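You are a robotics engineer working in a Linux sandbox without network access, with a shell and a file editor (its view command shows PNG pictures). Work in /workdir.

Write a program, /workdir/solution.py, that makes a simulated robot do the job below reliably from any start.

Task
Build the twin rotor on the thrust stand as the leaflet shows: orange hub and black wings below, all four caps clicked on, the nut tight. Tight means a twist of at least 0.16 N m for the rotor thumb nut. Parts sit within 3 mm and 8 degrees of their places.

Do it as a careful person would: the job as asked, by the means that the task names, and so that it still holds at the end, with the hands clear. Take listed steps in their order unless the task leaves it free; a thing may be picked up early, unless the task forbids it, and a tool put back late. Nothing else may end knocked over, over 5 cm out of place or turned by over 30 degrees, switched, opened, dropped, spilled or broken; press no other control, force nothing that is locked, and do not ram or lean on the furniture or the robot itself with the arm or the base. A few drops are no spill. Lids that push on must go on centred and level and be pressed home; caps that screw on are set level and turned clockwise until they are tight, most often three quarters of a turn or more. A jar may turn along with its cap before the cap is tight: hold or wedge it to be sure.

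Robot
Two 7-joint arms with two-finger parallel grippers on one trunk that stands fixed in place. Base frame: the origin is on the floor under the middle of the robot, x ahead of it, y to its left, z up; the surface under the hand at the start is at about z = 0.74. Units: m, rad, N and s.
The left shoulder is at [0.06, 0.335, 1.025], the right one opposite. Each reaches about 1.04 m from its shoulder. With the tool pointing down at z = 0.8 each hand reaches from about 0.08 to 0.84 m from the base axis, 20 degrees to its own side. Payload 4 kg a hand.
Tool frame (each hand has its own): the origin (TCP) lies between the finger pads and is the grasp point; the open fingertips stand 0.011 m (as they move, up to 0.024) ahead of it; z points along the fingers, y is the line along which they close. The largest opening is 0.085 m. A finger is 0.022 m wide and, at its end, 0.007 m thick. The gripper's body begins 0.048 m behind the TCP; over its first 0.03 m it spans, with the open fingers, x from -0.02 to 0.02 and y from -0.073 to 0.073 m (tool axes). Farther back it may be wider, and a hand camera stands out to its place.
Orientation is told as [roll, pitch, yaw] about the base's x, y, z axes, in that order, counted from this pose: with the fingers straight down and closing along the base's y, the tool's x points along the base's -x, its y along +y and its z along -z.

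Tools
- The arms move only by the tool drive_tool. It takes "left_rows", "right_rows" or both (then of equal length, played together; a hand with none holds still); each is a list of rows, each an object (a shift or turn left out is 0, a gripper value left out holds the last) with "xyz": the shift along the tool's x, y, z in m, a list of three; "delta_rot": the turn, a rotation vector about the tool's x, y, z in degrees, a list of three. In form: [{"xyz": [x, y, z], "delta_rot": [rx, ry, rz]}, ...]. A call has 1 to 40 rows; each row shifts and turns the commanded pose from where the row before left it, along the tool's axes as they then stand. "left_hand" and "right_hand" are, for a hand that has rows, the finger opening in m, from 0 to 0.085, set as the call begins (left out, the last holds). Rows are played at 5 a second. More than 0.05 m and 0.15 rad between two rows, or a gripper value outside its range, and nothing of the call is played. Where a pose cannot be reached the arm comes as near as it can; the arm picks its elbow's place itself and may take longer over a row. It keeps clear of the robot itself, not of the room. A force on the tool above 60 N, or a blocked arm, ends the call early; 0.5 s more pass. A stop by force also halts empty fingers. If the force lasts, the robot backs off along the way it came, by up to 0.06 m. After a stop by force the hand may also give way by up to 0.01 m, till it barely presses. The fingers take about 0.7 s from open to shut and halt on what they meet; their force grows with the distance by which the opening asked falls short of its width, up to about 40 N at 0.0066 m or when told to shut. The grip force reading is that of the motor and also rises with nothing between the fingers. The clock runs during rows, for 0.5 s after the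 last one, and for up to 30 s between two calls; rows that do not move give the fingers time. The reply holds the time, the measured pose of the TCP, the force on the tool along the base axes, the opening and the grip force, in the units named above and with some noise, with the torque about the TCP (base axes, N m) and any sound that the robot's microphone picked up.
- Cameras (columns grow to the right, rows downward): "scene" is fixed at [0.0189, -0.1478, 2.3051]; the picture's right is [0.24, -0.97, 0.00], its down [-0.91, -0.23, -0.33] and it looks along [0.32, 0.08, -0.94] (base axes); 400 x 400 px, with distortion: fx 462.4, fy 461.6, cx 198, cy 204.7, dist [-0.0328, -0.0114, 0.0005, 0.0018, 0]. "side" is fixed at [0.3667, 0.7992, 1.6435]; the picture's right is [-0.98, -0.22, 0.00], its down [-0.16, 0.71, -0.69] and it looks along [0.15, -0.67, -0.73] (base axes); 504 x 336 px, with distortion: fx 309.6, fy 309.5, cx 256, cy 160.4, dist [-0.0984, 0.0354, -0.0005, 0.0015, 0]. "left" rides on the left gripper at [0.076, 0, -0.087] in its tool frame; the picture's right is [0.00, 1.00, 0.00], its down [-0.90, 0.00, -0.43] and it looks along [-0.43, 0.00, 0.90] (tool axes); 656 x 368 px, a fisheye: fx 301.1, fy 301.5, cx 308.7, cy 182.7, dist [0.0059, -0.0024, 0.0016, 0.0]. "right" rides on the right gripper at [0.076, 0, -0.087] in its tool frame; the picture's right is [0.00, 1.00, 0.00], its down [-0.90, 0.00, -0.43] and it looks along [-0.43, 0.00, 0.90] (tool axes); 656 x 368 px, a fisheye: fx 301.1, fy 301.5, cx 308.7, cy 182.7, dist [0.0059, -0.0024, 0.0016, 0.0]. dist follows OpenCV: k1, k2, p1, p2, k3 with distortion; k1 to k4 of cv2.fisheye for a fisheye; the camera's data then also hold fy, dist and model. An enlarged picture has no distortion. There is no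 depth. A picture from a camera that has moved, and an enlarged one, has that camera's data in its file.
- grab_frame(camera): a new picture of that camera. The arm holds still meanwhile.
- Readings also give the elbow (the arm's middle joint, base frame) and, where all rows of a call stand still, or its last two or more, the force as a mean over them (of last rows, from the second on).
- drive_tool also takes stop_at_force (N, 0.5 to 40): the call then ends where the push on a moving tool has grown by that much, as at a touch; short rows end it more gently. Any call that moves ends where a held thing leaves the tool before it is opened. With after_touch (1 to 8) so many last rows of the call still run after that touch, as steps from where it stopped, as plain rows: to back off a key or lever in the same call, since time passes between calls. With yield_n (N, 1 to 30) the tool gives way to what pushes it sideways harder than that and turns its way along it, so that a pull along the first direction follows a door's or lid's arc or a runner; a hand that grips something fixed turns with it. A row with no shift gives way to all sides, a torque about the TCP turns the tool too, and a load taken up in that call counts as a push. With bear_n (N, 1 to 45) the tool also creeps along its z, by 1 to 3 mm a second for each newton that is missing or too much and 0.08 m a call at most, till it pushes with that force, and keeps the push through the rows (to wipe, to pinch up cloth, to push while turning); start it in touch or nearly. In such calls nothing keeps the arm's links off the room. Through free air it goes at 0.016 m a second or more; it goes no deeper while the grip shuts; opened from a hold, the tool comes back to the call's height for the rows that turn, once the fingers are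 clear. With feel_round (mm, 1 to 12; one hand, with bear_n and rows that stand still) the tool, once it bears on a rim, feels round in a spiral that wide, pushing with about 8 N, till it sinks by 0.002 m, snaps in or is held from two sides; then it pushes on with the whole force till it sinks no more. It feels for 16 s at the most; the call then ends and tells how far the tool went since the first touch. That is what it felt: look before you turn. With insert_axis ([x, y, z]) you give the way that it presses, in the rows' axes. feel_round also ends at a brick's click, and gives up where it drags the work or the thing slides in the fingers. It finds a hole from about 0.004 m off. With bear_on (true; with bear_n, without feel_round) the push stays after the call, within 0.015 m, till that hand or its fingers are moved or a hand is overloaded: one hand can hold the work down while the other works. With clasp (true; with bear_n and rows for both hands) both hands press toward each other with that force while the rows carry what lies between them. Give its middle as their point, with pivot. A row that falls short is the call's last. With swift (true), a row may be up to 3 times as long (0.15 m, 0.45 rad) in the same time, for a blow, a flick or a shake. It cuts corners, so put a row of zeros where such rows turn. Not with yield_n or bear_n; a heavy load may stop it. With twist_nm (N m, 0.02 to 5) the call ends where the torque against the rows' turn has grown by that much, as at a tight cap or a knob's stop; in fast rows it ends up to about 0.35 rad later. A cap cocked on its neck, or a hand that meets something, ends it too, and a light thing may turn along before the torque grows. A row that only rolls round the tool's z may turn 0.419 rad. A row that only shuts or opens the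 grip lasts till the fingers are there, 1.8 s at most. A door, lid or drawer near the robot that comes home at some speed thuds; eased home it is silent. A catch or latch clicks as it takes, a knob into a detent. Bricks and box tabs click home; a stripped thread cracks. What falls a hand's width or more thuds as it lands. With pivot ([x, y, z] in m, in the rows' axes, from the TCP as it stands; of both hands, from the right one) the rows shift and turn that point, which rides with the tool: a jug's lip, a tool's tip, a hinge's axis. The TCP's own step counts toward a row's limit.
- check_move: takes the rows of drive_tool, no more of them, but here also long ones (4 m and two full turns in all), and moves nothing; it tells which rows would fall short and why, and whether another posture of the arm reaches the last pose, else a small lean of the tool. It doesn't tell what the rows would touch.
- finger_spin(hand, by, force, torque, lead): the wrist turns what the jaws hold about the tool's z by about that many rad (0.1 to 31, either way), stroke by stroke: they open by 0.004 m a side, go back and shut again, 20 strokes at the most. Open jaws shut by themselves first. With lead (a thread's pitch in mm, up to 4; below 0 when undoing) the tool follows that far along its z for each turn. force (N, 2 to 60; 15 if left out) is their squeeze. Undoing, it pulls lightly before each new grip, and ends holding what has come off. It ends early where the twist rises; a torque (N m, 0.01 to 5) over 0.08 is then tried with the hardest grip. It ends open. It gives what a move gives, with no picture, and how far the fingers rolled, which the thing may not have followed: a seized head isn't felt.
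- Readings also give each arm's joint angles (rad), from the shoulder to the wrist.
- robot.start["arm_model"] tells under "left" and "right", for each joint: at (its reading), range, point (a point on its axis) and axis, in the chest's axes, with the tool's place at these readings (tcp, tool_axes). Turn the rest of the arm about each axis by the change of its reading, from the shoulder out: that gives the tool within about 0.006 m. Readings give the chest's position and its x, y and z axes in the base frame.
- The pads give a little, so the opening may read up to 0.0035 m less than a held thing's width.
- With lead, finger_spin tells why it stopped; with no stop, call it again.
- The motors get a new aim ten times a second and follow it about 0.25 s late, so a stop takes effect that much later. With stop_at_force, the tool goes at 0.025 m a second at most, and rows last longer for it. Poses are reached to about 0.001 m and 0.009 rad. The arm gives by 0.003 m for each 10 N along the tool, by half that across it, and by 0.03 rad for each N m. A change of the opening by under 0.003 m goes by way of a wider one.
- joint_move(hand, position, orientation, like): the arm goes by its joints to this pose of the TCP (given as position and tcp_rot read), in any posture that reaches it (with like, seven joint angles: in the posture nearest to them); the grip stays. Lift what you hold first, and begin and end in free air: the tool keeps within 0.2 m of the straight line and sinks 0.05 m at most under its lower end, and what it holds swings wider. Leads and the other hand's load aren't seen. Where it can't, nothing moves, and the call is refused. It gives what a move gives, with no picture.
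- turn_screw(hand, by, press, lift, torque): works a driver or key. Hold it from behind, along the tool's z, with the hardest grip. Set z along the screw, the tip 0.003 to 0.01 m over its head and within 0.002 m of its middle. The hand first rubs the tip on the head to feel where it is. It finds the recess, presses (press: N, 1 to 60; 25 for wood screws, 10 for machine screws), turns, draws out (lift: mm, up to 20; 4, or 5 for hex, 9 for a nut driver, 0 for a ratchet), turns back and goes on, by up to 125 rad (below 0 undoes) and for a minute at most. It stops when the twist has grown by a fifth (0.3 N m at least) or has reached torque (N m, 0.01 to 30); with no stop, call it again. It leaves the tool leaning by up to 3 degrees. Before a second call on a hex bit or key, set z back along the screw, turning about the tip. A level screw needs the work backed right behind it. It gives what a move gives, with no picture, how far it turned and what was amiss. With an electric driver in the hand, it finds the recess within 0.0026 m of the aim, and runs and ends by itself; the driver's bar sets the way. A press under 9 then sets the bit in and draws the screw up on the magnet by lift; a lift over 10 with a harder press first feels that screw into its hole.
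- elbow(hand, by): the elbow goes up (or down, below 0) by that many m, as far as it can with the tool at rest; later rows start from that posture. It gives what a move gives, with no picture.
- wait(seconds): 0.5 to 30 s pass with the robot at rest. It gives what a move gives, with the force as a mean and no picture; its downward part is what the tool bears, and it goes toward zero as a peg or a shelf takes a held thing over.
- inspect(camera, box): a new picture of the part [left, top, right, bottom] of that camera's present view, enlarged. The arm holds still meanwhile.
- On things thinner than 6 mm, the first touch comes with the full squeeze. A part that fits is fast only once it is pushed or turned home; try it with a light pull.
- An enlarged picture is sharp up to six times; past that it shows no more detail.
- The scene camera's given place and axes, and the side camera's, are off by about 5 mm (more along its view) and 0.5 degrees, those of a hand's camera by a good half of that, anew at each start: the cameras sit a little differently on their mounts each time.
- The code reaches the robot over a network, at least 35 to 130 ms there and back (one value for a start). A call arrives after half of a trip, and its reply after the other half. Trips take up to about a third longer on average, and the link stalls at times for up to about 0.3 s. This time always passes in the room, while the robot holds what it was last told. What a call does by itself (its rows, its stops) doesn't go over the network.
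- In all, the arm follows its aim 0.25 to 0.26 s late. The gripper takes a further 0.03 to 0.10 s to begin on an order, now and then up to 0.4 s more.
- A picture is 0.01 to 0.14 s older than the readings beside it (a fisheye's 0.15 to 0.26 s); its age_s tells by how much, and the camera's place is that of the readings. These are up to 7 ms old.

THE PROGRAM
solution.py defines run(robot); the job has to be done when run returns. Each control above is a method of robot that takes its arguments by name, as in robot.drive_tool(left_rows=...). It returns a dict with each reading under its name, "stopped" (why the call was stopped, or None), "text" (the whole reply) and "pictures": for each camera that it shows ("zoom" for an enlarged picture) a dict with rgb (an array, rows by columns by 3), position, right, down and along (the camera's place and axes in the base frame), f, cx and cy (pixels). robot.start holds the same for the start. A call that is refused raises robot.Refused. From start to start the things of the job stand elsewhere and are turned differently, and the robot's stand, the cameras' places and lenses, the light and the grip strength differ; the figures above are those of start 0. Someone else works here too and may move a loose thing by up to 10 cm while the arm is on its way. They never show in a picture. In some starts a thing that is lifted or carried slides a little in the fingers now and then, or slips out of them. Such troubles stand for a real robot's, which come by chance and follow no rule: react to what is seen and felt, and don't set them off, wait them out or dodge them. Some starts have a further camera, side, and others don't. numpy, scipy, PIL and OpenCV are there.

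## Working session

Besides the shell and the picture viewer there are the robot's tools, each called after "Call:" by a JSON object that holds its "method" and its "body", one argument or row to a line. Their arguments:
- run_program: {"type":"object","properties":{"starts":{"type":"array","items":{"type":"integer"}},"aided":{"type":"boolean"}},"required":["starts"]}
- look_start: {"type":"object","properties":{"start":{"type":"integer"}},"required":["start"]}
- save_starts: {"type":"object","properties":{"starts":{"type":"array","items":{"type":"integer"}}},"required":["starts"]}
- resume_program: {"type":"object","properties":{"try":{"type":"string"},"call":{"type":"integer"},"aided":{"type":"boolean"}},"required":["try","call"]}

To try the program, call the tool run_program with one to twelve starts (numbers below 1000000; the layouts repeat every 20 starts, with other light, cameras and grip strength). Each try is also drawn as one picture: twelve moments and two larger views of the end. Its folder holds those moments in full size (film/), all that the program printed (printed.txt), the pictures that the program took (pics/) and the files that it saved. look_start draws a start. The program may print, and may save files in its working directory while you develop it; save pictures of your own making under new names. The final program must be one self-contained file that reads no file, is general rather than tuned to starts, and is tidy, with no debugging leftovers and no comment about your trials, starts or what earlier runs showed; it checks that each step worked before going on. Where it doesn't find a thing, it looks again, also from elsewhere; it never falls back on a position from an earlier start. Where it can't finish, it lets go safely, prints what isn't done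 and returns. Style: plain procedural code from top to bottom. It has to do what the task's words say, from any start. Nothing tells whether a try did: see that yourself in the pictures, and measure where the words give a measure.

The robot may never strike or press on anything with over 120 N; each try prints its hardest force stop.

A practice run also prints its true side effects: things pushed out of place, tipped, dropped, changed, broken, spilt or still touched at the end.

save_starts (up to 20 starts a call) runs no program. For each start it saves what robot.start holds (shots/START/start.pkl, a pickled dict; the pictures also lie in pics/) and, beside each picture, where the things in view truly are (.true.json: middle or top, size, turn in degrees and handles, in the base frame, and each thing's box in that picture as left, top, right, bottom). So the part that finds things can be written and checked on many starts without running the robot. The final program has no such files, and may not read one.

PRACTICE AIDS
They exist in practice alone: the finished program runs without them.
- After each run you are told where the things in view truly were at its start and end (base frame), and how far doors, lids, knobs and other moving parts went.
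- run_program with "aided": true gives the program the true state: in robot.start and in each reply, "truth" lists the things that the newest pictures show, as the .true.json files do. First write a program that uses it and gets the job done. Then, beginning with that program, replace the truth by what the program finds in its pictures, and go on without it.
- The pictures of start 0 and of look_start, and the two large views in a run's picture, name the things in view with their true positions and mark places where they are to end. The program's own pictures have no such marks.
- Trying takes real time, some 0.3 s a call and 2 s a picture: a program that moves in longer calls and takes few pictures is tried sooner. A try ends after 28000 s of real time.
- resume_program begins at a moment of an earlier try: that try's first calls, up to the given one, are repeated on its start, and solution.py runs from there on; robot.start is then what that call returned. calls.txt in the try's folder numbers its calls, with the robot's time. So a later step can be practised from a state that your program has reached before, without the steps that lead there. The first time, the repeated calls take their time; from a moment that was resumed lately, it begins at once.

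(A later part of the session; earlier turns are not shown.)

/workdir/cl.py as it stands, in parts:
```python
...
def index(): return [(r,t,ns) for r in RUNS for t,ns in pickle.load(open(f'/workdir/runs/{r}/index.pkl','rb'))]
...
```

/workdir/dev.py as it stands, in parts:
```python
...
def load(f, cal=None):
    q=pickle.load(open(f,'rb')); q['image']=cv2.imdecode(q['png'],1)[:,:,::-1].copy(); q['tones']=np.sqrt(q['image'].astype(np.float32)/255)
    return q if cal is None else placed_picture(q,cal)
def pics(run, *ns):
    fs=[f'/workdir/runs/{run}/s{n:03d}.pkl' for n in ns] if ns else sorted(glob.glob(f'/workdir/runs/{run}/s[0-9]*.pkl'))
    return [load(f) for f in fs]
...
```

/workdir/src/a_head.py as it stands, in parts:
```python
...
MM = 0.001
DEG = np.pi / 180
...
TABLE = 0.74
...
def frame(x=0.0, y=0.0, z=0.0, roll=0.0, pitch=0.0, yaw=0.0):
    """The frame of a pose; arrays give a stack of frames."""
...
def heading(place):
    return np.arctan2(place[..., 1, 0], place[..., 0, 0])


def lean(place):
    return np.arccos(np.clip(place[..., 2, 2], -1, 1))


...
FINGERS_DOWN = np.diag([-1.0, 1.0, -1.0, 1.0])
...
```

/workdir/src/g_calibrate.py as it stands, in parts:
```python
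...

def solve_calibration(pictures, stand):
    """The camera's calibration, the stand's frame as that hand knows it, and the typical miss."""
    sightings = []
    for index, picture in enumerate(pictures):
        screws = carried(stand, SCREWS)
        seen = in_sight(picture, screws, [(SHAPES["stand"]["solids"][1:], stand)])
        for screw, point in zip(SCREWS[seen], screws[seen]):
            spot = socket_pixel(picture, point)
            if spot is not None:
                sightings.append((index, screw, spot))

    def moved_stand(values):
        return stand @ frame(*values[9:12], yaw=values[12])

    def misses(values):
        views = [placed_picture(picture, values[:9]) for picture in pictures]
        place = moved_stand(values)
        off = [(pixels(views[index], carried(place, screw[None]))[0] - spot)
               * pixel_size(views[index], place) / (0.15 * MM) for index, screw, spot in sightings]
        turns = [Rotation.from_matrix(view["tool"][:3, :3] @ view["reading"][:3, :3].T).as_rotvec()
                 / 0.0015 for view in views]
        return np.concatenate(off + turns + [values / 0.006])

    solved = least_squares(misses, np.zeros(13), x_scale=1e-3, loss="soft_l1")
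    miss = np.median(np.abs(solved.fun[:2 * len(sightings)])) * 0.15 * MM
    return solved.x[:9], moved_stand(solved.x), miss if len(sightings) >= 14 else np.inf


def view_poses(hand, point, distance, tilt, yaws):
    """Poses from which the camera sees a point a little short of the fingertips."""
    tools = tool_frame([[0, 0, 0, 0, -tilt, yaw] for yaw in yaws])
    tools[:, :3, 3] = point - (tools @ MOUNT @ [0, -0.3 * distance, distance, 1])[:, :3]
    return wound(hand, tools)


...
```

```bash
cd /workdir && cat > c1.py <<'E'
from dev import *
import re, os
src=open('src/g_calibrate.py').read()
exec(src[src.index('def solve_calibration'):src.index('def view_poses')].replace('solve_calibration','solve2').replace('[values / 0.006]','[values / 0.006, [(place[2, 3] - TABLE) / (0.1 * MM)]]').replace('return solved.x[:9]','C=np.linalg.inv(solved.jac.T@solved.jac); print("      sd",(np.sqrt(np.diag(C))*1000).round(1)[[0,1,2,9,10,11]], len(sightings),end=" ")\n    return solved.x[:9]'))
for run in sorted(glob.glob('runs/030_*')+glob.glob('runs/029_*')):
    run=run[5:]
    if not os.path.exists(f'runs/{run}/state01.pkl'): continue
    W,A,_,_=pickle.load(open(f'runs/{run}/state01.pkl','rb'))
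    for h,ns in (('left',range(11,16)),('right',range(16,21))):
        P=pics(run,*ns)
        if any(p['hand']!=h for p in P): continue
        st=W['stand']@frame(.001,-.001,0)
        a=solve_calibration(P,st); b=solve2(P,st)
        print(run,h,'old',(a[1][:3,3]*1000).round(1),'new',(b[1][:3,3]*1000).round(1),'miss %.2f %.2f'%(a[2]*1e3,b[2]*1e3),'dcal',((b[0]-a[0])*1000).round(1)[:3],'tilts',[int(lean(p['tool']@FINGERS_DOWN)/DEG) for p in P],'yaws',[int(heading(p['tool']@FINGERS_DOWN)/DEG) for p in P])
E
python c1.py
```

```text
      sd [0.8 0.5 0.2 0.2 0.2 0.1] 20 029_start22 left old [605.   20.2 740.4] new [604.9  20.2 740.2] miss 0.09 0.10 dcal [0.  0.1 0.2] tilts [0, 35, 0, 0, 34] yaws [-45, -90, -135, 134, 44]
      sd [0.7 0.6 0.2 0.2 0.2 0.1] 20 029_start22 right old [604.9  20.1 739.7] new [605.   20.1 739.9] miss 0.05 0.06 dcal [-0.1 -0.  -0.2] tilts [34, 0, 0, 20, 0] yaws [44, 134, -135, -45, 0]
      sd [0.6 0.5 0.2 0.2 0.1 0.1] 20 029_start25 left old [605.   20.1 739.9] new [605.   20.1 740. ] miss 0.05 0.05 dcal [-0. -0. -0.] tilts [0, 35, 0, 0, 34] yaws [-44, -90, -134, 135, 44]
      sd [0.7 0.6 0.2 0.2 0.2 0.1] 20 029_start25 right old [605.1  20.2 739.8] new [605.1  20.2 739.9] miss 0.06 0.06 dcal [ 0.1 -0.1 -0.2] tilts [19, 0, 0, 35, 0] yaws [45, 134, -135, -44, 0]
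      sd [0.8 0.5 0.2 0.2 0.2 0.1] 20 029_start27 left old [454.9  20.1 740. ] new [454.9  20.1 740. ] miss 0.11 0.11 dcal [-0. -0. -0.] tilts [0, 20, 35, 0, 34] yaws [-45, -90, -134, 135, 44]
      sd [0.7 0.5 0.2 0.2 0.2 0.1] 20 029_start27 right old [455.2  20.1 739.7] new [455.2  20.1 739.9] miss 0.04 0.04 dcal [ 0.1 -0.  -0.1] tilts [34, 20, 0, 20, 0] yaws [44, 134, -135, -44, 0]
      sd [0.7 0.7 0.2 0.2 0.2 0.1] 19 029_start29 left old [554.9  70.2 740.2] new [554.8  70.2 740. ] miss 0.08 0.09 dcal [-0.   0.1  0.2] tilts [35, 0, 20, 0, 20] yaws [-29, -74, -119, 150, 60]
      sd [0.8 0.6 0.2 0.2 0.2 0.1] 19 029_start29 right old [554.9  70.2 740.4] new [554.9  70.2 740.1] miss 0.05 0.04 dcal [ 0.1 -0.1  0.3] tilts [34, 0, 19, 0, 19] yaws [44, 90, 134, -134, -44]
      sd [0.7 0.6 0.2 0.2 0.2 0.1] 18 029_start30 left old [555.   70.2 740.3] new [555.   70.2 740.1] miss 0.05 0.06 dcal [-0.   0.   0.2] tilts [34, 0, 19, 0, 19] yaws [-30, -75, -119, 150, 59]
      sd [0.9 0.8 0.3 0.2 0.2 0.1] 20 029_start30 right old [555.   70.2 739.4] new [555.   70.1 739.9] miss 0.12 0.13 dcal [ 0.1  0.2 -0.4] tilts [20, 0, 0, 15, 0] yaws [45, 134, -135, -93, 0]
      sd [0.7 0.5 0.3 0.2 0.1 0.2] 20 029_start33 left old [455.1  20.3 740.4] new [455.1  20.3 740.2] miss 0.05 0.06 dcal [0.1 0.3 0.3] tilts [0, 34, 0, 34, 20] yaws [-45, -135, 135, 45, 0]
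      sd [0.7 0.5 0.2 0.2 0.2 0.1] 20 029_start33 right old [454.8  20.  740.4] new [454.8  20.  740.1] miss 0.04 0.04 dcal [-0.1  0.1  0.3] tilts [35, 20, 0, 19, 0] yaws [45, 134, -134, -45, 0]
      sd [0.7 0.6 0.2 0.2 0.2 0.1] 20 029_start34 left old [505.1 -30.  739.8] new [505.2 -29.9 739.9] miss 0.04 0.04 dcal [-0.  -0.1 -0.1] tilts [19, 0, 0, 35, 0] yaws [-45, -135, 134, 44, 0]
      sd [0.4 0.4 0.2 0.2 0.2 0.1] 20 029_start34 right old [505.  -29.9 739.5] new [505.1 -29.9 739.9] miss 0.08 0.06 dcal [ 0.  -0.1 -0.4] tilts [34, 20, 0, 19, 0] yaws [44, 134, -135, -45, 0]
      sd [0.8 0.6 0.2 0.2 0.2 0.1] 19 029_start35 left old [605.   19.6 739.9] new [605.   19.6 740. ] miss 0.12 0.12 dcal [-0. -0. -0.] tilts [0, 35, 0, 0, 34] yaws [-44, -89, -134, 135, 44]
      sd [0.8 0.6 0.2 0.2 0.2 0.1] 20 029_start35 right old [605.1  20.  740.3] new [605.1  20.  740.1] miss 0.08 0.07 dcal [0.  0.2 0.2] tilts [34, 0, 0, 20, 0] yaws [45, 135, -134, -44, 0]
      sd [0.8 0.6 0.2 0.2 0.2 0.1] 20 030_start20 left old [554.9  20.1 740.3] new [554.8  20.  740.1] miss 0.08 0.09 dcal [0.1 0.2 0.2] tilts [0, 19, 0, 34, 20] yaws [-45, -134, 135, 44, 0]
      sd [0.4 0.4 0.2 0.2 0.2 0.1] 20 030_start20 right old [554.9  20.1 739.8] new [554.9  20.1 740. ] miss 0.04 0.05 dcal [ 0.  -0.1 -0.2] tilts [19, 19, 0, 34, 0] yaws [45, 135, -135, -44, 0]
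      sd [0.7 0.5 0.2 0.2 0.2 0.1] 20 030_start21 left old [454.9  20.1 740.2] new [455.   20.1 740.1] miss 0.06 0.06 dcal [0.  0.1 0.1] tilts [0, 35, 0, 35, 20] yaws [-44, -135, 134, 45, 0]
      sd [0.7 0.5 0.2 0.2 0.2 0.1] 20 030_start21 right old [455.1  20.3 739.7] new [455.1  20.3 739.9] miss 0.04 0.05 dcal [ 0.  -0.  -0.2] tilts [35, 19, 0, 20, 0] yaws [44, 134, -135, -44, 0]
      sd [0.7 0.4 0.2 0.2 0.1 0.1] 20 030_start23 left old [555.1  20.1 740.1] new [555.1  20.1 740. ] miss 0.04 0.03 dcal [0. 0. 0.] tilts [0, 34, 20, 0, 35] yaws [-45, -90, -134, 134, 44]
      sd [0.7 0.6 0.2 0.2 0.2 0.1] 19 030_start23 right old [555.  20. 740.] new [555.  20. 740.] miss 0.04 0.04 dcal [ 0. -0. -0.] tilts [0, 20, 0, 34, 20] yaws [45, 134, -134, -44, 0]
      sd [0.7 0.6 0.2 0.2 0.2 0.1] 20 030_start26 left old [555.1 -29.9 739.9] new [555.1 -29.9 740. ] miss 0.08 0.08 dcal [-0. -0. -0.] tilts [0, 19, 0, 35, 20] yaws [-45, -134, 135, 44, 0]
      sd [0.7 0.5 0.2 0.2 0.2 0.1] 20 030_start26 right old [555.1 -29.9 740.2] new [555.1 -29.9 740. ] miss 0.07 0.07 dcal [-0.1 -0.   0.1] tilts [35, 20, 0, 19, 0] yaws [44, 135, -134, -45, 0]
      sd [0.8 0.7 0.2 0.2 0.2 0.1] 19 030_start32 left old [555.   69.9 739.6] new [555.   69.9 739.8] miss 0.07 0.07 dcal [ 0.  -0.1 -0.2] tilts [20, 35, 0, 35, 0] yaws [-29, -119, 150, 60, 15]
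      sd [0.7 0.5 0.2 0.2 0.2 0.2] 19 030_start32 right old [555.1  70.  740.6] new [555.   70.  740.3] miss 0.04 0.04 dcal [-0.   0.   0.3] tilts [35, 20, 0, 19, 0] yaws [45, 135, -134, -44, 0]
      sd [0.7 0.5 0.2 0.2 0.1 0.1] 19 030_start36 left old [605.  120.1 739.7] new [605.  120.1 739.9] miss 0.06 0.06 dcal [-0.  -0.2 -0.2] tilts [0, 34, 19, 0, 34] yaws [-30, -75, -119, 149, 60]
      sd [0.8 0.7 0.3 0.3 0.3 0.1] 20 030_start36 right old [606.1 120.1 736.1] new [605.  120.1 740. ] miss 0.10 0.17 dcal [ 1.8  3.4 -2.5] tilts [35, 35, 19, 19, 20] yaws [45, 75, 105, 124, 126]
      sd [0.7 0.7 0.2 0.2 0.2 0.1] 19 030_start38 left old [555.1  70.2 739.7] new [555.1  70.2 739.9] miss 0.06 0.06 dcal [ 0.  -0.2 -0.2] tilts [19, 34, 0, 34, 0] yaws [-30, -120, 149, 59, 14]
      sd [0.7 0.5 0.2 0.2 0.1 0.1] 19 030_start38 right old [555.   70.  739.8] new [555.  70. 740.] miss 0.04 0.04 dcal [-0.  -0.  -0.1] tilts [35, 0, 19, 0, 19] yaws [44, 89, 135, -134, -45]
      sd [0.6 0.4 0.2 0.1 0.1 0.1] 20 030_start39 left old [455.1 120.4 740.2] new [455.1 120.4 740.1] miss 0.04 0.04 dcal [0.  0.1 0.1] tilts [0, 34, 0, 34, 20] yaws [-44, -135, 135, 44, 0]
      sd [0.7 0.6 0.3 0.2 0.2 0.2] 19 030_start39 right old [454.9 120.2 739.4] new [454.9 120.2 739.7] miss 0.04 0.05 dcal [ 0.1 -0.1 -0.3] tilts [20, 0, 19, 0, 34] yaws [60, 104, 149, -119, -29]
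```

```bash
cd /workdir && sed -n '/^39 /,/^51 /p' runs/030_start36/replies.txt | grep -v "^left\|chest\|force\|torque\|width\|elbow" | cut -c1-250; cat src/f_reach.py; cat k.py
```

```text
39 drive_tool {'right_rows': 25}
t: 80.5
right_position: [0.4702, -0.0144, 1.0448]
right_tcp_rot: [0.0, -0.613, 0.789]
right_joint angles: [1.213, 0.164, 0.735, 1.916, -0.515, 0.559, -2.506]
right joints allow a turn about the tool's z of: [1.047, -6.283]
40 inspect {'camera': 'right', 'box': [245, 24, 370, 149]}
4.56 times; it has an f, cx and cy of its own
41 drive_tool {'right_rows': 7}
t: 82.8
right_position: [0.5692, -0.0158, 0.9921]
right_tcp_rot: [-0.004, -0.613, 1.311]
right_joint angles: [0.447, 0.513, 0.232, 1.552, -0.831, 0.927, -1.63]
right joints allow a turn about the tool's z of: [1.571, -6.109]
42 inspect {'camera': 'right', 'box': [235, 11, 383, 160]}
3.77 times; it has an f, cx and cy of its own
43 drive_tool {'right_rows': 8}
t: 85.2
right_position: [0.6207, 0.0634, 0.9936]
right_tcp_rot: [0.0, -0.347, 1.836]
right_joint angles: [0.522, 0.951, 0.241, 0.576, -0.539, 1.581, -1.707]
right joints allow a turn about the tool's z of: [1.396, -5.061]
44 inspect {'camera': 'right', 'box': [228, 8, 388, 168]}
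3.50 times; it has an f, cx and cy of its own
45 drive_tool {'right_rows': 32}
t: 87.2
right_position: [0.6137, 0.0708, 0.9926]
right_tcp_rot: [-0.005, -0.344, 2.178]
right_joint angles: [0.476, 1.192, 0.194, 0.035, -0.559, 1.936, -1.562]
right hand out of reach, approached as far as the arm can: row 3 (row 3: joint 4 at its end (1 is at the shoulder); short by 0.002 m and 0.052 rad)
right joints allow a turn about the tool's z of: [1.396, -4.538]
46 inspect {'camera': 'right', 'box': [209, 0, 371, 162]}
3.33 times; it has an f, cx and cy of its own
47 drive_tool {'right_rows': 33}
t: 88.7
right_position: [0.6109, 0.0705, 0.9922]
right_tcp_rot: [-0.009, -0.351, 2.216]
right_joint angles: [0.476, 1.189, 0.206, 0.047, -0.576, 1.937, -1.522]
right hand out of reach, approached as far as the arm can: row 1 (row 1: joint 4 at its end (1 is at the shoulder); short by 0.005 m and 0.105 rad)
right joints allow a turn about the tool's z of: [1.571, -4.538]
48 inspect {'camera': 'right', 'box': [205, 0, 369, 163]}
3.30 times; it has an f, cx and cy of its own
49 drive_tool {'right_rows': 1}
t: 90.8
right_position: [0.5728, 0.0501, 1.0092]
right_tcp_rot: [-0.014, -0.351, 2.216]
right_joint angles: [0.536, 0.901, 0.23, 0.634, -0.525, 1.689, -1.356]
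right joints allow a turn about the tool's z of: [1.745, -4.712]
50 drive_tool {'right_rows': 14}
t: 94.2
right_position: [0.4202, -0.5495, 1.0831]
right_tcp_rot: [-0.002, -0.002, -2.599]
right_joint angles: [-0.747, 0.281, -0.272, 1.419, 0.077, 1.454, 1.019]
right joints allow a turn about the tool's z of: [4.363, -2.967]
51 check_move {'left_rows': 10}


# ---------------------------------------------------------------- reach and room

WRIST, STRETCH = 0.3096, 0.70
PARK = {hand: np.array([0.42, 0.55 * SIDE[hand], 1.08, 0, 0, 2.6 * SIDE[hand]]) for hand in HANDS}


def forward(hand, joints):
    """For a stack of joint angles: the tool's frames, their Jacobians and the elbow's heights."""
    model = arms[hand]["model"]
    place = np.tile(world["chest"], (len(joints), 1, 1))
    turn = np.tile(np.eye(4), (len(joints), 1, 1))
    axes, points = [], []
    for axis, point, angle in zip(unit(np.array(model["axis"])), np.array(model["point"]),
                                  (joints - model["at"]).T):
        axes.append(place[:, :3, :3] @ axis)
        points.append(place[:, :3, :3] @ point + place[:, :3, 3])
        cross = np.cross(np.eye(3), axis)
        turn[:, :3, :3] = (np.eye(3) + np.multiply.outer(np.sin(angle), cross)
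                           + np.multiply.outer(1 - np.cos(angle), cross @ cross))
        turn[:, :3, 3] = point - turn[:, :3, :3] @ point
        place = place @ turn
    tool = np.eye(4)
    tool[:3] = np.transpose([*model["tool_axes"], model["tcp"]])
    tools, axes, points = place @ tool, np.stack(axes, 1), np.stack(points, 1)
    jacobians = np.concatenate([np.cross(axes, tools[:, None, :3, 3] - points), axes], -1)
    return tools, np.swapaxes(jacobians, 1, 2), points[:, 3, 2]


def follow(hand, joints, goals):
    """The least joint motion that brings the tool to nearby goals, and what then remains."""
    for _ in range(2):
        tools, jacobians, elbows = forward(hand, joints)
        turns = np.cross(tools[:, :3, :3], goals[:, :3, :3], axis=1).sum(2) / 2
        misses = np.c_[goals[:, :3, 3] - tools[:, :3, 3], turns]
        flipped = np.swapaxes(jacobians, 1, 2)
        step = flipped @ np.linalg.solve(jacobians @ flipped + 2e-5 * np.eye(6), misses[..., None])
        joints = joints + np.clip(step[..., 0], -0.5, 0.5)
    return joints, np.linalg.norm(misses[:, :3], axis=1), elbows


def along_paths(paths, count):
    """Each of a stack of paths (lists of poses) with every piece cut into count steps."""
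    shares = (np.arange(count)[:, None] + 1) / count
    poses = paths[:, :-1, None] + shares * np.diff(paths, axis=1)[:, :, None]
    return poses.reshape(len(paths), -1, 6)


def strain(hand, paths):
    """How hard each path is on the arm, coming from its parking place; infinite if out of reach."""
    poses = along_paths(np.concatenate([np.tile(PARK[hand], (len(paths), 1, 1)), paths], 1), 6)
    lowest, highest = np.transpose(arms[hand]["model"]["range"])
    lowest[3] += 0.12
    joints = np.tile(arms[hand]["home"], (len(paths), 1))
    worst = np.zeros(len(paths))
    for goals in np.swapaxes(tool_frame(poses), 0, 1):
        joints, misses, elbows = follow(hand, joints, goals)
        margin = np.minimum(joints - lowest, highest - joints)
        cost = 3 * np.exp(-np.maximum(margin, 0) / 0.15).sum(1) + 10 * np.maximum(1.15 - elbows, 0)
        cost += 0.25 * np.exp(-joints[:, 3])
        worst = np.maximum(worst, np.where((margin.min(1) < 0) | (misses > 0.02), np.inf, cost))
    return worst


def wrist_offset(hand, poses):
    """From the shoulder to the wrist."""
    shoulder = world["chest"] @ np.r_[arms[hand]["model"]["point"][1], 1]
    return (tool_frame(poses) @ [0, 0, -WRIST, 1] - shoulder)[..., :3]


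def wound(hand, tools):
    """The poses of tool frames, with the yaw in the range through which that wrist can turn."""
    offset = wrist_offset(hand, tool_pose(tools))
    return tool_pose(tools, np.arctan2(offset[..., 1], offset[..., 0]) + SIDE[hand] * np.pi)


def ready(hand, poses):
    """The upright poses in front of the robot in which a hand turns to face its next poses."""
    result = np.zeros_like(poses) + [0.48, 0.25 * SIDE[hand], 1.07, 0, 0, 0]
    result[..., 5] = SIDE[hand] * np.clip(SIDE[hand] * poses[..., 5], 0.25, 5.65)
    return result


def backed(poses, distance):
    """Poses drawn back along the fingers."""
    result = np.array(poses, float)
    result[..., :3] -= distance * tool_frame(poses)[..., :3, 2]
    return result


def aloft(hand, poses):
    """Poses raised to the height for travel, and drawn in as far as the arm's length requires."""
    result = np.array(poses, float)
    result[..., 2] = np.maximum(result[..., 2], TABLE + SHAFT_TIP + 0.07)
    offset = wrist_offset(hand, result)
    span = np.linalg.norm(offset[..., :2], axis=-1, keepdims=True)
    most = np.sqrt(STRETCH ** 2 - offset[..., 2:] ** 2)
    result[..., :2] += unit(offset[..., :2]) * (np.clip(span, 0.25, most) - span)
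    return result


def skin(solids, spacing):
    """Points all over the surfaces of solids."""
    def steps(start, end):
        return np.linspace(start, end, int((end - start) / spacing) + 2)

    points = []
    for kind, size in solids:
        if kind == "block":
            cloud = np.stack(np.meshgrid(*map(steps, *size)), -1).reshape(-1, 3)
            points.append(cloud[((cloud == size[0]) | (cloud == size[1])).any(1)])
        else:
            angles, heights = np.meshgrid(steps(0, 2 * np.pi * size[2]) / size[2], steps(*size[3:]))
            points.append(np.c_[size[0] + size[2] * np.cos(angles).ravel(),
                                size[1] + size[2] * np.sin(angles).ravel(), heights.ravel()])
    return np.vstack(points)


def distance_to(solids, points):
    """The distance from each point to the nearest solid; below zero inside one."""
    points, distances = np.ascontiguousarray(points.T), []
    for kind, size in solids:
        if kind == "block":
            over = np.maximum(size[0, :, None] - points, points - size[1, :, None])
        else:
            over = np.stack([np.hypot(points[0] - size[0], points[1] - size[1]) - size[2],
                             np.maximum(size[3] - points[2], points[2] - size[4])])
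        distances.append(np.sqrt((np.maximum(over, 0) ** 2).sum(0)) + np.minimum(over.max(0), 0))
    return np.min(distances, axis=0)


def crowding(places, points, things, margin=0.0):
    """How close points that ride along paths of frames come to things; infinite at a touch."""
    cloud = (places[..., :3, :].reshape(-1, 4).astype(np.float32)
             @ np.vstack([points.T, np.ones(len(points))]).astype(np.float32))
    cloud = cloud.reshape(-1, 3, len(points))
    lowest, highest = cloud.min(2), cloud.max(2)
    room = np.full((len(things) + 1, len(cloud)), 0.03)
    room[-1] = lowest[:, 2] - TABLE + 0.004
    for thing, nearest in zip(things, room):
        model = SHAPES[thing["kind"]]
        corners = carried(thing["place"], model["corners"]).astype(np.float32)
        low, high = corners.min(0) - 0.014, corners.max(0) + 0.014
        near = np.flatnonzero(((lowest < high) & (highest > low)).all(1))
        close = cloud[near]
        rows, columns = np.nonzero(((close > low[:, None]) & (close < high[:, None])).all(1))
        if len(rows):
            local = carried(inverse(thing["place"]), close[rows, :, columns])
            np.minimum.at(nearest, near[rows], distance_to(model["bulk"], local))
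    free = room.reshape(len(room), len(places), -1).min(2) - margin
    return np.where(free > 0.0004, np.exp(-np.abs(free) / 0.003), np.inf).sum(0)


def hand_crowding(tools, opening, things, slack=0.0):
    """The crowding of a hand, whose fingertips may come closer to things than the rest of it."""
    fingers = finger_solids(opening)
    tips, links = fingers[0:2] + fingers[4:6], fingers[2:4] + fingers[6:8]
    return (crowding(tools, skin(tips, 0.006), things, -slack)
            + crowding(tools, skin(links + HAND_SOLIDS, 0.013), things, 0.004 - slack))


def in_reach(robot, hand, path):
    """Whether the robot itself says that a hand can follow a path from where it is."""
    start = arms[hand]["aim"]
    rows, _ = rows_along(start, between([start, *path], 0.2, 0.5)[1:])
    return "fall short" not in robot.check_move(**{hand + "_rows": rows})["text"]


def keep_way(hand, path):
    """Keeps a path as the way back, in short steps from its viewpoint on."""
    arms[hand]["way"] = np.vstack([between(path[:3]), between(path[2:], 0.012)[1:]])


def set_out(robot, hand, path, count, first=0, **options):
    """Follows the first poses of a path, and comes to rest."""
    keep_way(hand, path)
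    travel(robot, hand, path[first:count], rest=3, **options)


def withdraw(robot, hand):
    """Takes a hand back the way it came."""
    way = arms[hand]["way"]
    passed = way[:apart(way, arms[hand]["tool"]).argmin()] if len(way) else way
    if len(passed) and (stopped := drive(robot, hand, passed[::-1])["stopped"]):
        raise Setback(stopped.split(";")[0])
    arms[hand]["way"] = []


def park(robot, hand):
    """Takes a hand out of the way, and its arm back into its usual posture."""
    arm = arms[hand]
    withdraw(robot, hand)
    if arm["aim"][2] < TABLE + SHAFT_TIP + 0.06:
        drive(robot, hand, [aloft(hand, arm["aim"])])
    drive(robot, hand, [PARK[hand]])
    if np.abs(arm["joints"] - arm["home"]).max() > 0.45 or apart(PARK[hand], arm["tool"]) > 0.01:
        note(robot.joint_move(hand=hand, position=PARK[hand][:3].tolist(),
                              orientation=PARK[hand][3:].tolist(), like=arm["home"].tolist()))
        restart_aim(hand, PARK[hand][5])


def wake(robot):
    """Takes in what the start tells about the robot."""
    note(robot.start)
    world.update(chest=frame(*robot.start["chest position"]), things=[], doubts=[])
    world["chest"][:3, :3] = np.transpose(robot.start["chest axes"])
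    for hand, arm in arms.items():
        arm.update(model=robot.start["arm_model"][hand], lens=robot.start["pictures"][hand],
                   calibration=np.zeros(9), way=[], load=None)
        restart_aim(hand, 0.0)
        home = np.array([[-0.55, 0.27, 0.0, 1.44, 0.0, 1.44, 1.09]])
        arm["home"] = follow(hand, home, tool_frame([PARK[hand]]))[0][0]
exec(open('dev.py').read())
class R: start=pickle.load(open('shots/0/start.pkl','rb'))
wake(R)
def desc(pl):
    G=pl['hold']; t=lean(G@FINGERS_DOWN)/DEG*(1 if G[2,0]<=1e-6 else -1)
    return '%s%+.0f(%.1f)'%(pl['hand'][0],t,pl['cost'])
def use_world(things):
    world['things']=things; world['stand']=things[0]['place']; things[0]['mounted']=True
    world['table']=Delaunay(np.vstack([carried(t['place'],SHAPES[t['kind']]['corners'])[:,:2] for t in things if t['kind']!='wall']))
```

```bash
cd /workdir && sed -n '/^351 /,/^360 /p' runs/030_start23/replies.txt | grep -v "^right\|chest\|elbow\|joint" | cut -c1-250; sed -n '/^390 /,/^398 /p' runs/030_start23/replies.txt | grep -v "^right\|chest\|elbow\|joint" | cut -c1-250; grep -n "heard" runs/030_start23/replies.txt; grep -n "def grip_frame" -A22 src/h_plan.py
```

```text
351 check_move {'left_rows': 10}
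every row is in reach
352 drive_tool {'left_rows': 18, 'left_hand': 0.036}
t: 812.0
left_position: [0.3969, 0.0085, 0.9336]
left_tcp_rot: [-0.003, -0.002, -3.081]
left_ft_force: [0.5, -0.3, -0.4]
left_mean force: [-0.12, -0.02, -0.38]
left_torque: [-0.01, -0.04, 0.02]
left_width: 0.0361
left_grip_force: 0.0
353 drive_tool {'left_rows': 9, 'stop_at_force': 5}
t: 814.6
left_position: [0.3965, 0.0094, 0.8963]
left_tcp_rot: [-0.003, 0.0, -3.081]
left_ft_force: [-1.2, -1.1, 2.9]
left_torque: [0.01, -0.03, -0.03]
left_width: 0.0361
left_grip_force: 0.3
heard: pop
354 drive_tool {'left_rows': 15, 'stop_at_force': 5}
t: 818.2
left_position: [0.3966, 0.0265, 0.8951]
left_tcp_rot: [0.0, 0.002, 3.1]
left_ft_force: [0.2, 0.2, -0.2]
left_mean force: [-0.19, -0.16, 0.1]
left_torque: [-0.02, 0.02, -0.01]
left_width: 0.0361
left_grip_force: 0.0
355 drive_tool {'left_rows': 3, 'left_hand': 0.049999999999999996}
t: 819.8
left_position: [0.3966, 0.0265, 0.8951]
left_tcp_rot: [0.0, 0.002, 3.1]
left_ft_force: [1.1, 0.2, -0.2]
left_mean force: [0.14, -0.12, -0.13]
left_torque: [-0.04, 0.0, -0.06]
left_width: 0.0501
left_grip_force: 0.0
356 drive_tool {'left_rows': 4}
t: 821.2
left_position: [0.3972, 0.0266, 0.9353]
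left_tcp_rot: [0.0, 0.002, 3.1]
left_ft_force: [-0.3, -0.1, 0.9]
left_torque: [0.0, 0.0, -0.01]
left_width: 0.0501
left_grip_force: 0.1
357 drive_tool {'left_rows': 2}
t: 822.3
left_position: [0.3972, 0.0264, 1.0084]
left_tcp_rot: [0.002, 0.002, 3.1]
left_ft_force: [0.2, -1.3, -1.2]
left_torque: [0.03, 0.01, -0.05]
left_width: 0.0501
left_grip_force: 0.2
358 drive_tool {'left_rows': 12}
t: 825.3
left_position: [0.4196, 0.5503, 1.0809]
left_tcp_rot: [0.0, 0.002, 2.602]
left_ft_force: [0.4, -0.2, 0.4]
left_torque: [0.02, 0.02, 0.04]
left_width: 0.0501
left_grip_force: 0.0
t: 827.5
left_position: [0.4197, 0.5499, 1.08]
left_tcp_rot: [0.004, -0.002, 2.602]
left_ft_force: [0.2, 0.1, 0.9]
left_torque: [0.0, 0.0, 0.0]
left_width: 0.0501
left_grip_force: 0.0
360 drive_tool {'left_rows': 10, 'left_hand': 0.085}
390 check_move {'left_rows': 10}
every row is in reach
391 drive_tool {'left_rows': 18, 'left_hand': 0.036}
t: 892.9
left_position: [0.3983, 0.022, 0.9351]
left_tcp_rot: [-0.004, -0.003, 3.124]
left_ft_force: [-0.2, 0.3, 0.2]
left_mean force: [0.07, -0.14, -0.7]
left_torque: [0.0, 0.0, 0.0]
left_width: 0.0355
left_grip_force: 0.0
392 drive_tool {'left_rows': 9, 'stop_at_force': 5}
t: 895.3
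left_position: [0.3968, 0.0213, 0.8964]
left_tcp_rot: [-0.004, -0.003, 3.124]
left_ft_force: [-0.2, -0.1, -0.7]
left_torque: [0.0, 0.01, 0.02]
left_width: 0.0355
left_grip_force: 0.0
393 drive_tool {'left_rows': 8, 'stop_at_force': 5}
t: 897.6
left_position: [0.3977, 0.0294, 0.896]
left_tcp_rot: [0.0, 0.002, 3.077]
left_ft_force: [-0.9, 0.7, -0.1]
left_mean force: [-0.35, -0.16, -0.17]
left_torque: [0.0, -0.01, -0.03]
left_width: 0.0355
left_grip_force: 0.1
394 drive_tool {'left_rows': 3, 'left_hand': 0.049999999999999996}
t: 899.0
left_position: [0.3977, 0.0294, 0.896]
left_tcp_rot: [0.0, 0.002, 3.077]
left_ft_force: [-0.4, -0.7, 0.9]
left_mean force: [-0.03, -0.02, -0.11]
left_torque: [-0.01, 0.01, -0.01]
left_width: 0.0498
left_grip_force: 0.1
395 drive_tool {'left_rows': 4}
t: 900.7
left_position: [0.3981, 0.0291, 0.9365]
left_tcp_rot: [0.0, 0.003, 3.075]
left_ft_force: [-0.4, -0.6, -1.0]
left_torque: [0.04, 0.0, -0.02]
left_width: 0.0498
left_grip_force: 0.1
396 drive_tool {'left_rows': 2}
t: 902.2
left_position: [0.3985, 0.0295, 1.0081]
left_tcp_rot: [0.002, 0.003, 3.077]
left_ft_force: [0.1, -0.7, -0.2]
left_torque: [-0.01, 0.03, 0.01]
left_width: 0.0498
left_grip_force: 0.0
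397 drive_tool {'left_rows': 12}
t: 906.2
left_position: [0.4202, 0.5489, 1.0796]
left_tcp_rot: [0.002, -0.002, 2.601]
left_ft_force: [0.2, -0.3, -0.2]
left_torque: [-0.02, 0.03, 0.01]
left_width: 0.0498
left_grip_force: 0.2
398 drive_tool {'left_rows': 10, 'left_hand': 0.085}
2592:heard: snap
2886:heard: snap
4658:heard: snap
4952:heard: snap
5597:heard: pop
24:def grip_frame(width, yaw, tilt, corner, height, camera):
25-    """The tool's frame in a part's frame, with the pads' lowest corner at (corner, height).
26-
27-    The hand leans toward the x axis, turned by yaw; its camera is on the "low" or "high" side.
28-    """
29-    tip = frame(yaw=yaw) @ frame(corner, 0, height, 0, tilt) @ frame(-11 * MM)
30-    turn = frame(yaw=np.pi * (camera == "low")) @ FINGERS_DOWN
31-    return tip @ turn @ frame(z=-tip_reach(width))
32-
33-
34-def upright_grips(kind, camera, mounting):
35-    options, width = [], WIDTH[kind]
36-    if "wing" in kind:
37-        for cost, outward, roll, corner, height in HUB_GRIPS + TABLE_GRIPS * (not mounting):
38-            yaw, tips = np.pi * (outward < 0), frame(z=height * MM)
39-            hold = grip_frame(width, yaw, abs(outward) * DEG, np.cos(yaw) * corner * MM,
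40-                              height * MM, camera)
41-            options.append((cost, tips @ frame(roll=roll * DEG) @ inverse(tips) @ hold, hold))
42-        return options
43-    tilts = [0] if mounting and kind == "nut" else [0, 15, 25, 38, 50]
44-    for tilt in np.array(tilts[camera == "high":]) * DEG:
45-        corner = max(4, 11 - 12 * np.sin(tilt)) * MM
46-        for yaw in np.array([0, 25, -25, 40, -40] if "hub" in kind else [0]) * DEG:
```

```bash
cd /workdir && for s in 20 21 26 32 39; do echo $s; grep -E "straighten|swings|SETBACK|checkpoint 1[34]" runs/030_start$s/detail.txt | cut -c1-150; done
```

```text
20
[457/546 c189 #43]    SETBACK the fingers didn't get it
[498/602 c214 #53]    swings [-0.8, -0.1]
[864/1175 c372 #84] checkpoint 13
[911/1401 c397 #94]    swings [-2.9, -1.9]
[911/1402 c397 #94]    swings [2.1, 1.4]
[911/1413 c398 #94]    straighten orange hub 2.4 right 0.1 [ 0.55 -0.14  0.82  0.   -0.   -4.75]
[944/1438 c407 #94]    straighten blue hub -1.7 right 0.1 [ 0.4   0.01  0.9   0.   -0.   -3.1 ]
[1012/1513 c437 #104]    swings [-1.4, -1.3]
[1012/1515 c437 #104]    swings [0.5, 0.7]
[1012/1529 c438 #104]    straighten orange hub 1.3 right 0.1 [ 0.55 -0.14  0.82  0.   -0.   -4.72]
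[1044/1559 c446 #104]    straighten blue hub -0.6 right 2.1 [ 0.4   0.02  0.9   0.   -0.   -3.14]
[1108/1655 c475 #114]    swings [-0.9, -0.8]
[1108/1657 c475 #114]    swings [-0.0, 0.3]
[1108/1666 c476 #114]    straighten orange hub 0.8 right 0.1 [ 0.55 -0.14  0.82  0.   -0.   -4.71]
[1182/1748 c507 #124]    swings [-0.8, -0.7]
[1182/1749 c507 #124]    swings [0.0, 0.3]
[1182/1759 c508 #124]    straighten orange hub 0.8 right 0.1 [ 0.55 -0.14  0.82  0.   -0.   -4.71]
[1256/1839 c537 #134]    swings [-0.7, -0.8]
[1256/1841 c537 #134]    swings [0.2, 0.4]
[1309/1907 c553 #137] checkpoint 14
21
[710/943 c302 #64] checkpoint 13
[746/996 c326 #74]    swings [0.5, 1.3]
[746/997 c326 #74]    swings [1.0, -0.3]
[746/1010 c327 #74]    straighten orange hub -0.9 left 0.1 [ 0.45  0.18  0.82  0.   -0.    4.73]
[809/1071 c357 #84]    swings [0.5, 0.4]
[809/1073 c357 #84]    swings [1.0, -0.3]
[855/1311 c376 #87] checkpoint 14
26
[614/739 c247 #54]    SETBACK it isn't where it was
[656/792 c272 #64]    swings [0.2, 0.1]
[656/794 c272 #64]    swings []
[702/852 c288 #70]    SETBACK it isn't where it was
[747/915 c314 #80]    swings [0.1, 0.1]
[747/917 c314 #80]    swings []
[954/1413 c399 #98] checkpoint 13
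[1006/1475 c424 #108]    swings [0.1, 0.2]
[1006/1477 c424 #108]    swings [-0.5, -0.3]
[1065/1551 c442 #111] checkpoint 14
32
[800/1244 c340 #77] checkpoint 13
[848/1309 c365 #87]    swings [1.2, 2.5]
[848/1310 c365 #87]    swings [-0.4, -1.3]
[848/1325 c366 #87]    straighten orange hub -1.9 left 0.1 [ 0.55  0.23  0.82  0.   -0.    4.76]
[881/1345 c374 #87]    straighten blue hub 0.8 right 2.1 [ 0.4   0.07  0.9   0.   -0.   -3.15]
[946/1417 c403 #97]    swings [1.2, 0.8]
[946/1419 c403 #97]    swings [0.5, -0.1]
[946/1431 c404 #97]    straighten orange hub -1.0 right 0.1 [ 0.56 -0.09  0.82  0.   -0.   -4.69]
[1020/1529 c433 #107]    swings [0.2, 0.9]
[1020/1531 c433 #107]    swings [0.6, -0.3]
[1075/1607 c450 #110] checkpoint 14
39
[416/513 c185 #45]    SETBACK it isn't where it was
[456/568 c210 #55]    swings [0.3, 1.4]
[749/1045 c330 #79] checkpoint 13
[785/1101 c354 #89]    swings [0.1, 1.2]
[785/1102 c354 #89]    swings [1.7, 1.7]
[785/1113 c355 #89]    straighten orange hub -0.7 right 0.1 [ 0.46 -0.04  0.82  0.   -0.   -4.68]
[812/1132 c364 #89]    straighten blue hub -1.7 left 0.2 [ 0.61  0.12  0.9   0.   -0.    3.17]
[864/1364 c393 #99]    swings [-0.4, 0.4]
[864/1365 c393 #99]    swings [0.9, 1.0]
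[864/1377 c394 #99]    straighten blue hub -0.9 right 0.1 [ 0.3   0.12  0.9   0.   -0.   -3.13]
[940/1454 c424 #109]    swings [0.1, 0.4]
[940/1456 c424 #109]    swings [0.2, 0.2]
[992/1523 c441 #112] checkpoint 14
[1010/1546 c448 #113]    SETBACK stopped in row 13 (right hand): the held thing left the tool
[1061/1632 c474 #123]    swings [0.2, 0.4]
[1061/1633 c474 #123]    swings [0.2, 0.2]
[1190/1791 c513 #133]    SETBACK stopped in row 8 (right hand): the held thing left the tool
[1241/1857 c538 #143]    swings [0.1, 0.4]
[1241/1859 c538 #143]    swings [0.1, 0.3]
[1295/1928 c561 #153]    swings [0.2, 0.4]
[1295/1932 c561 #153]    swings [0.2, 0.2]
```

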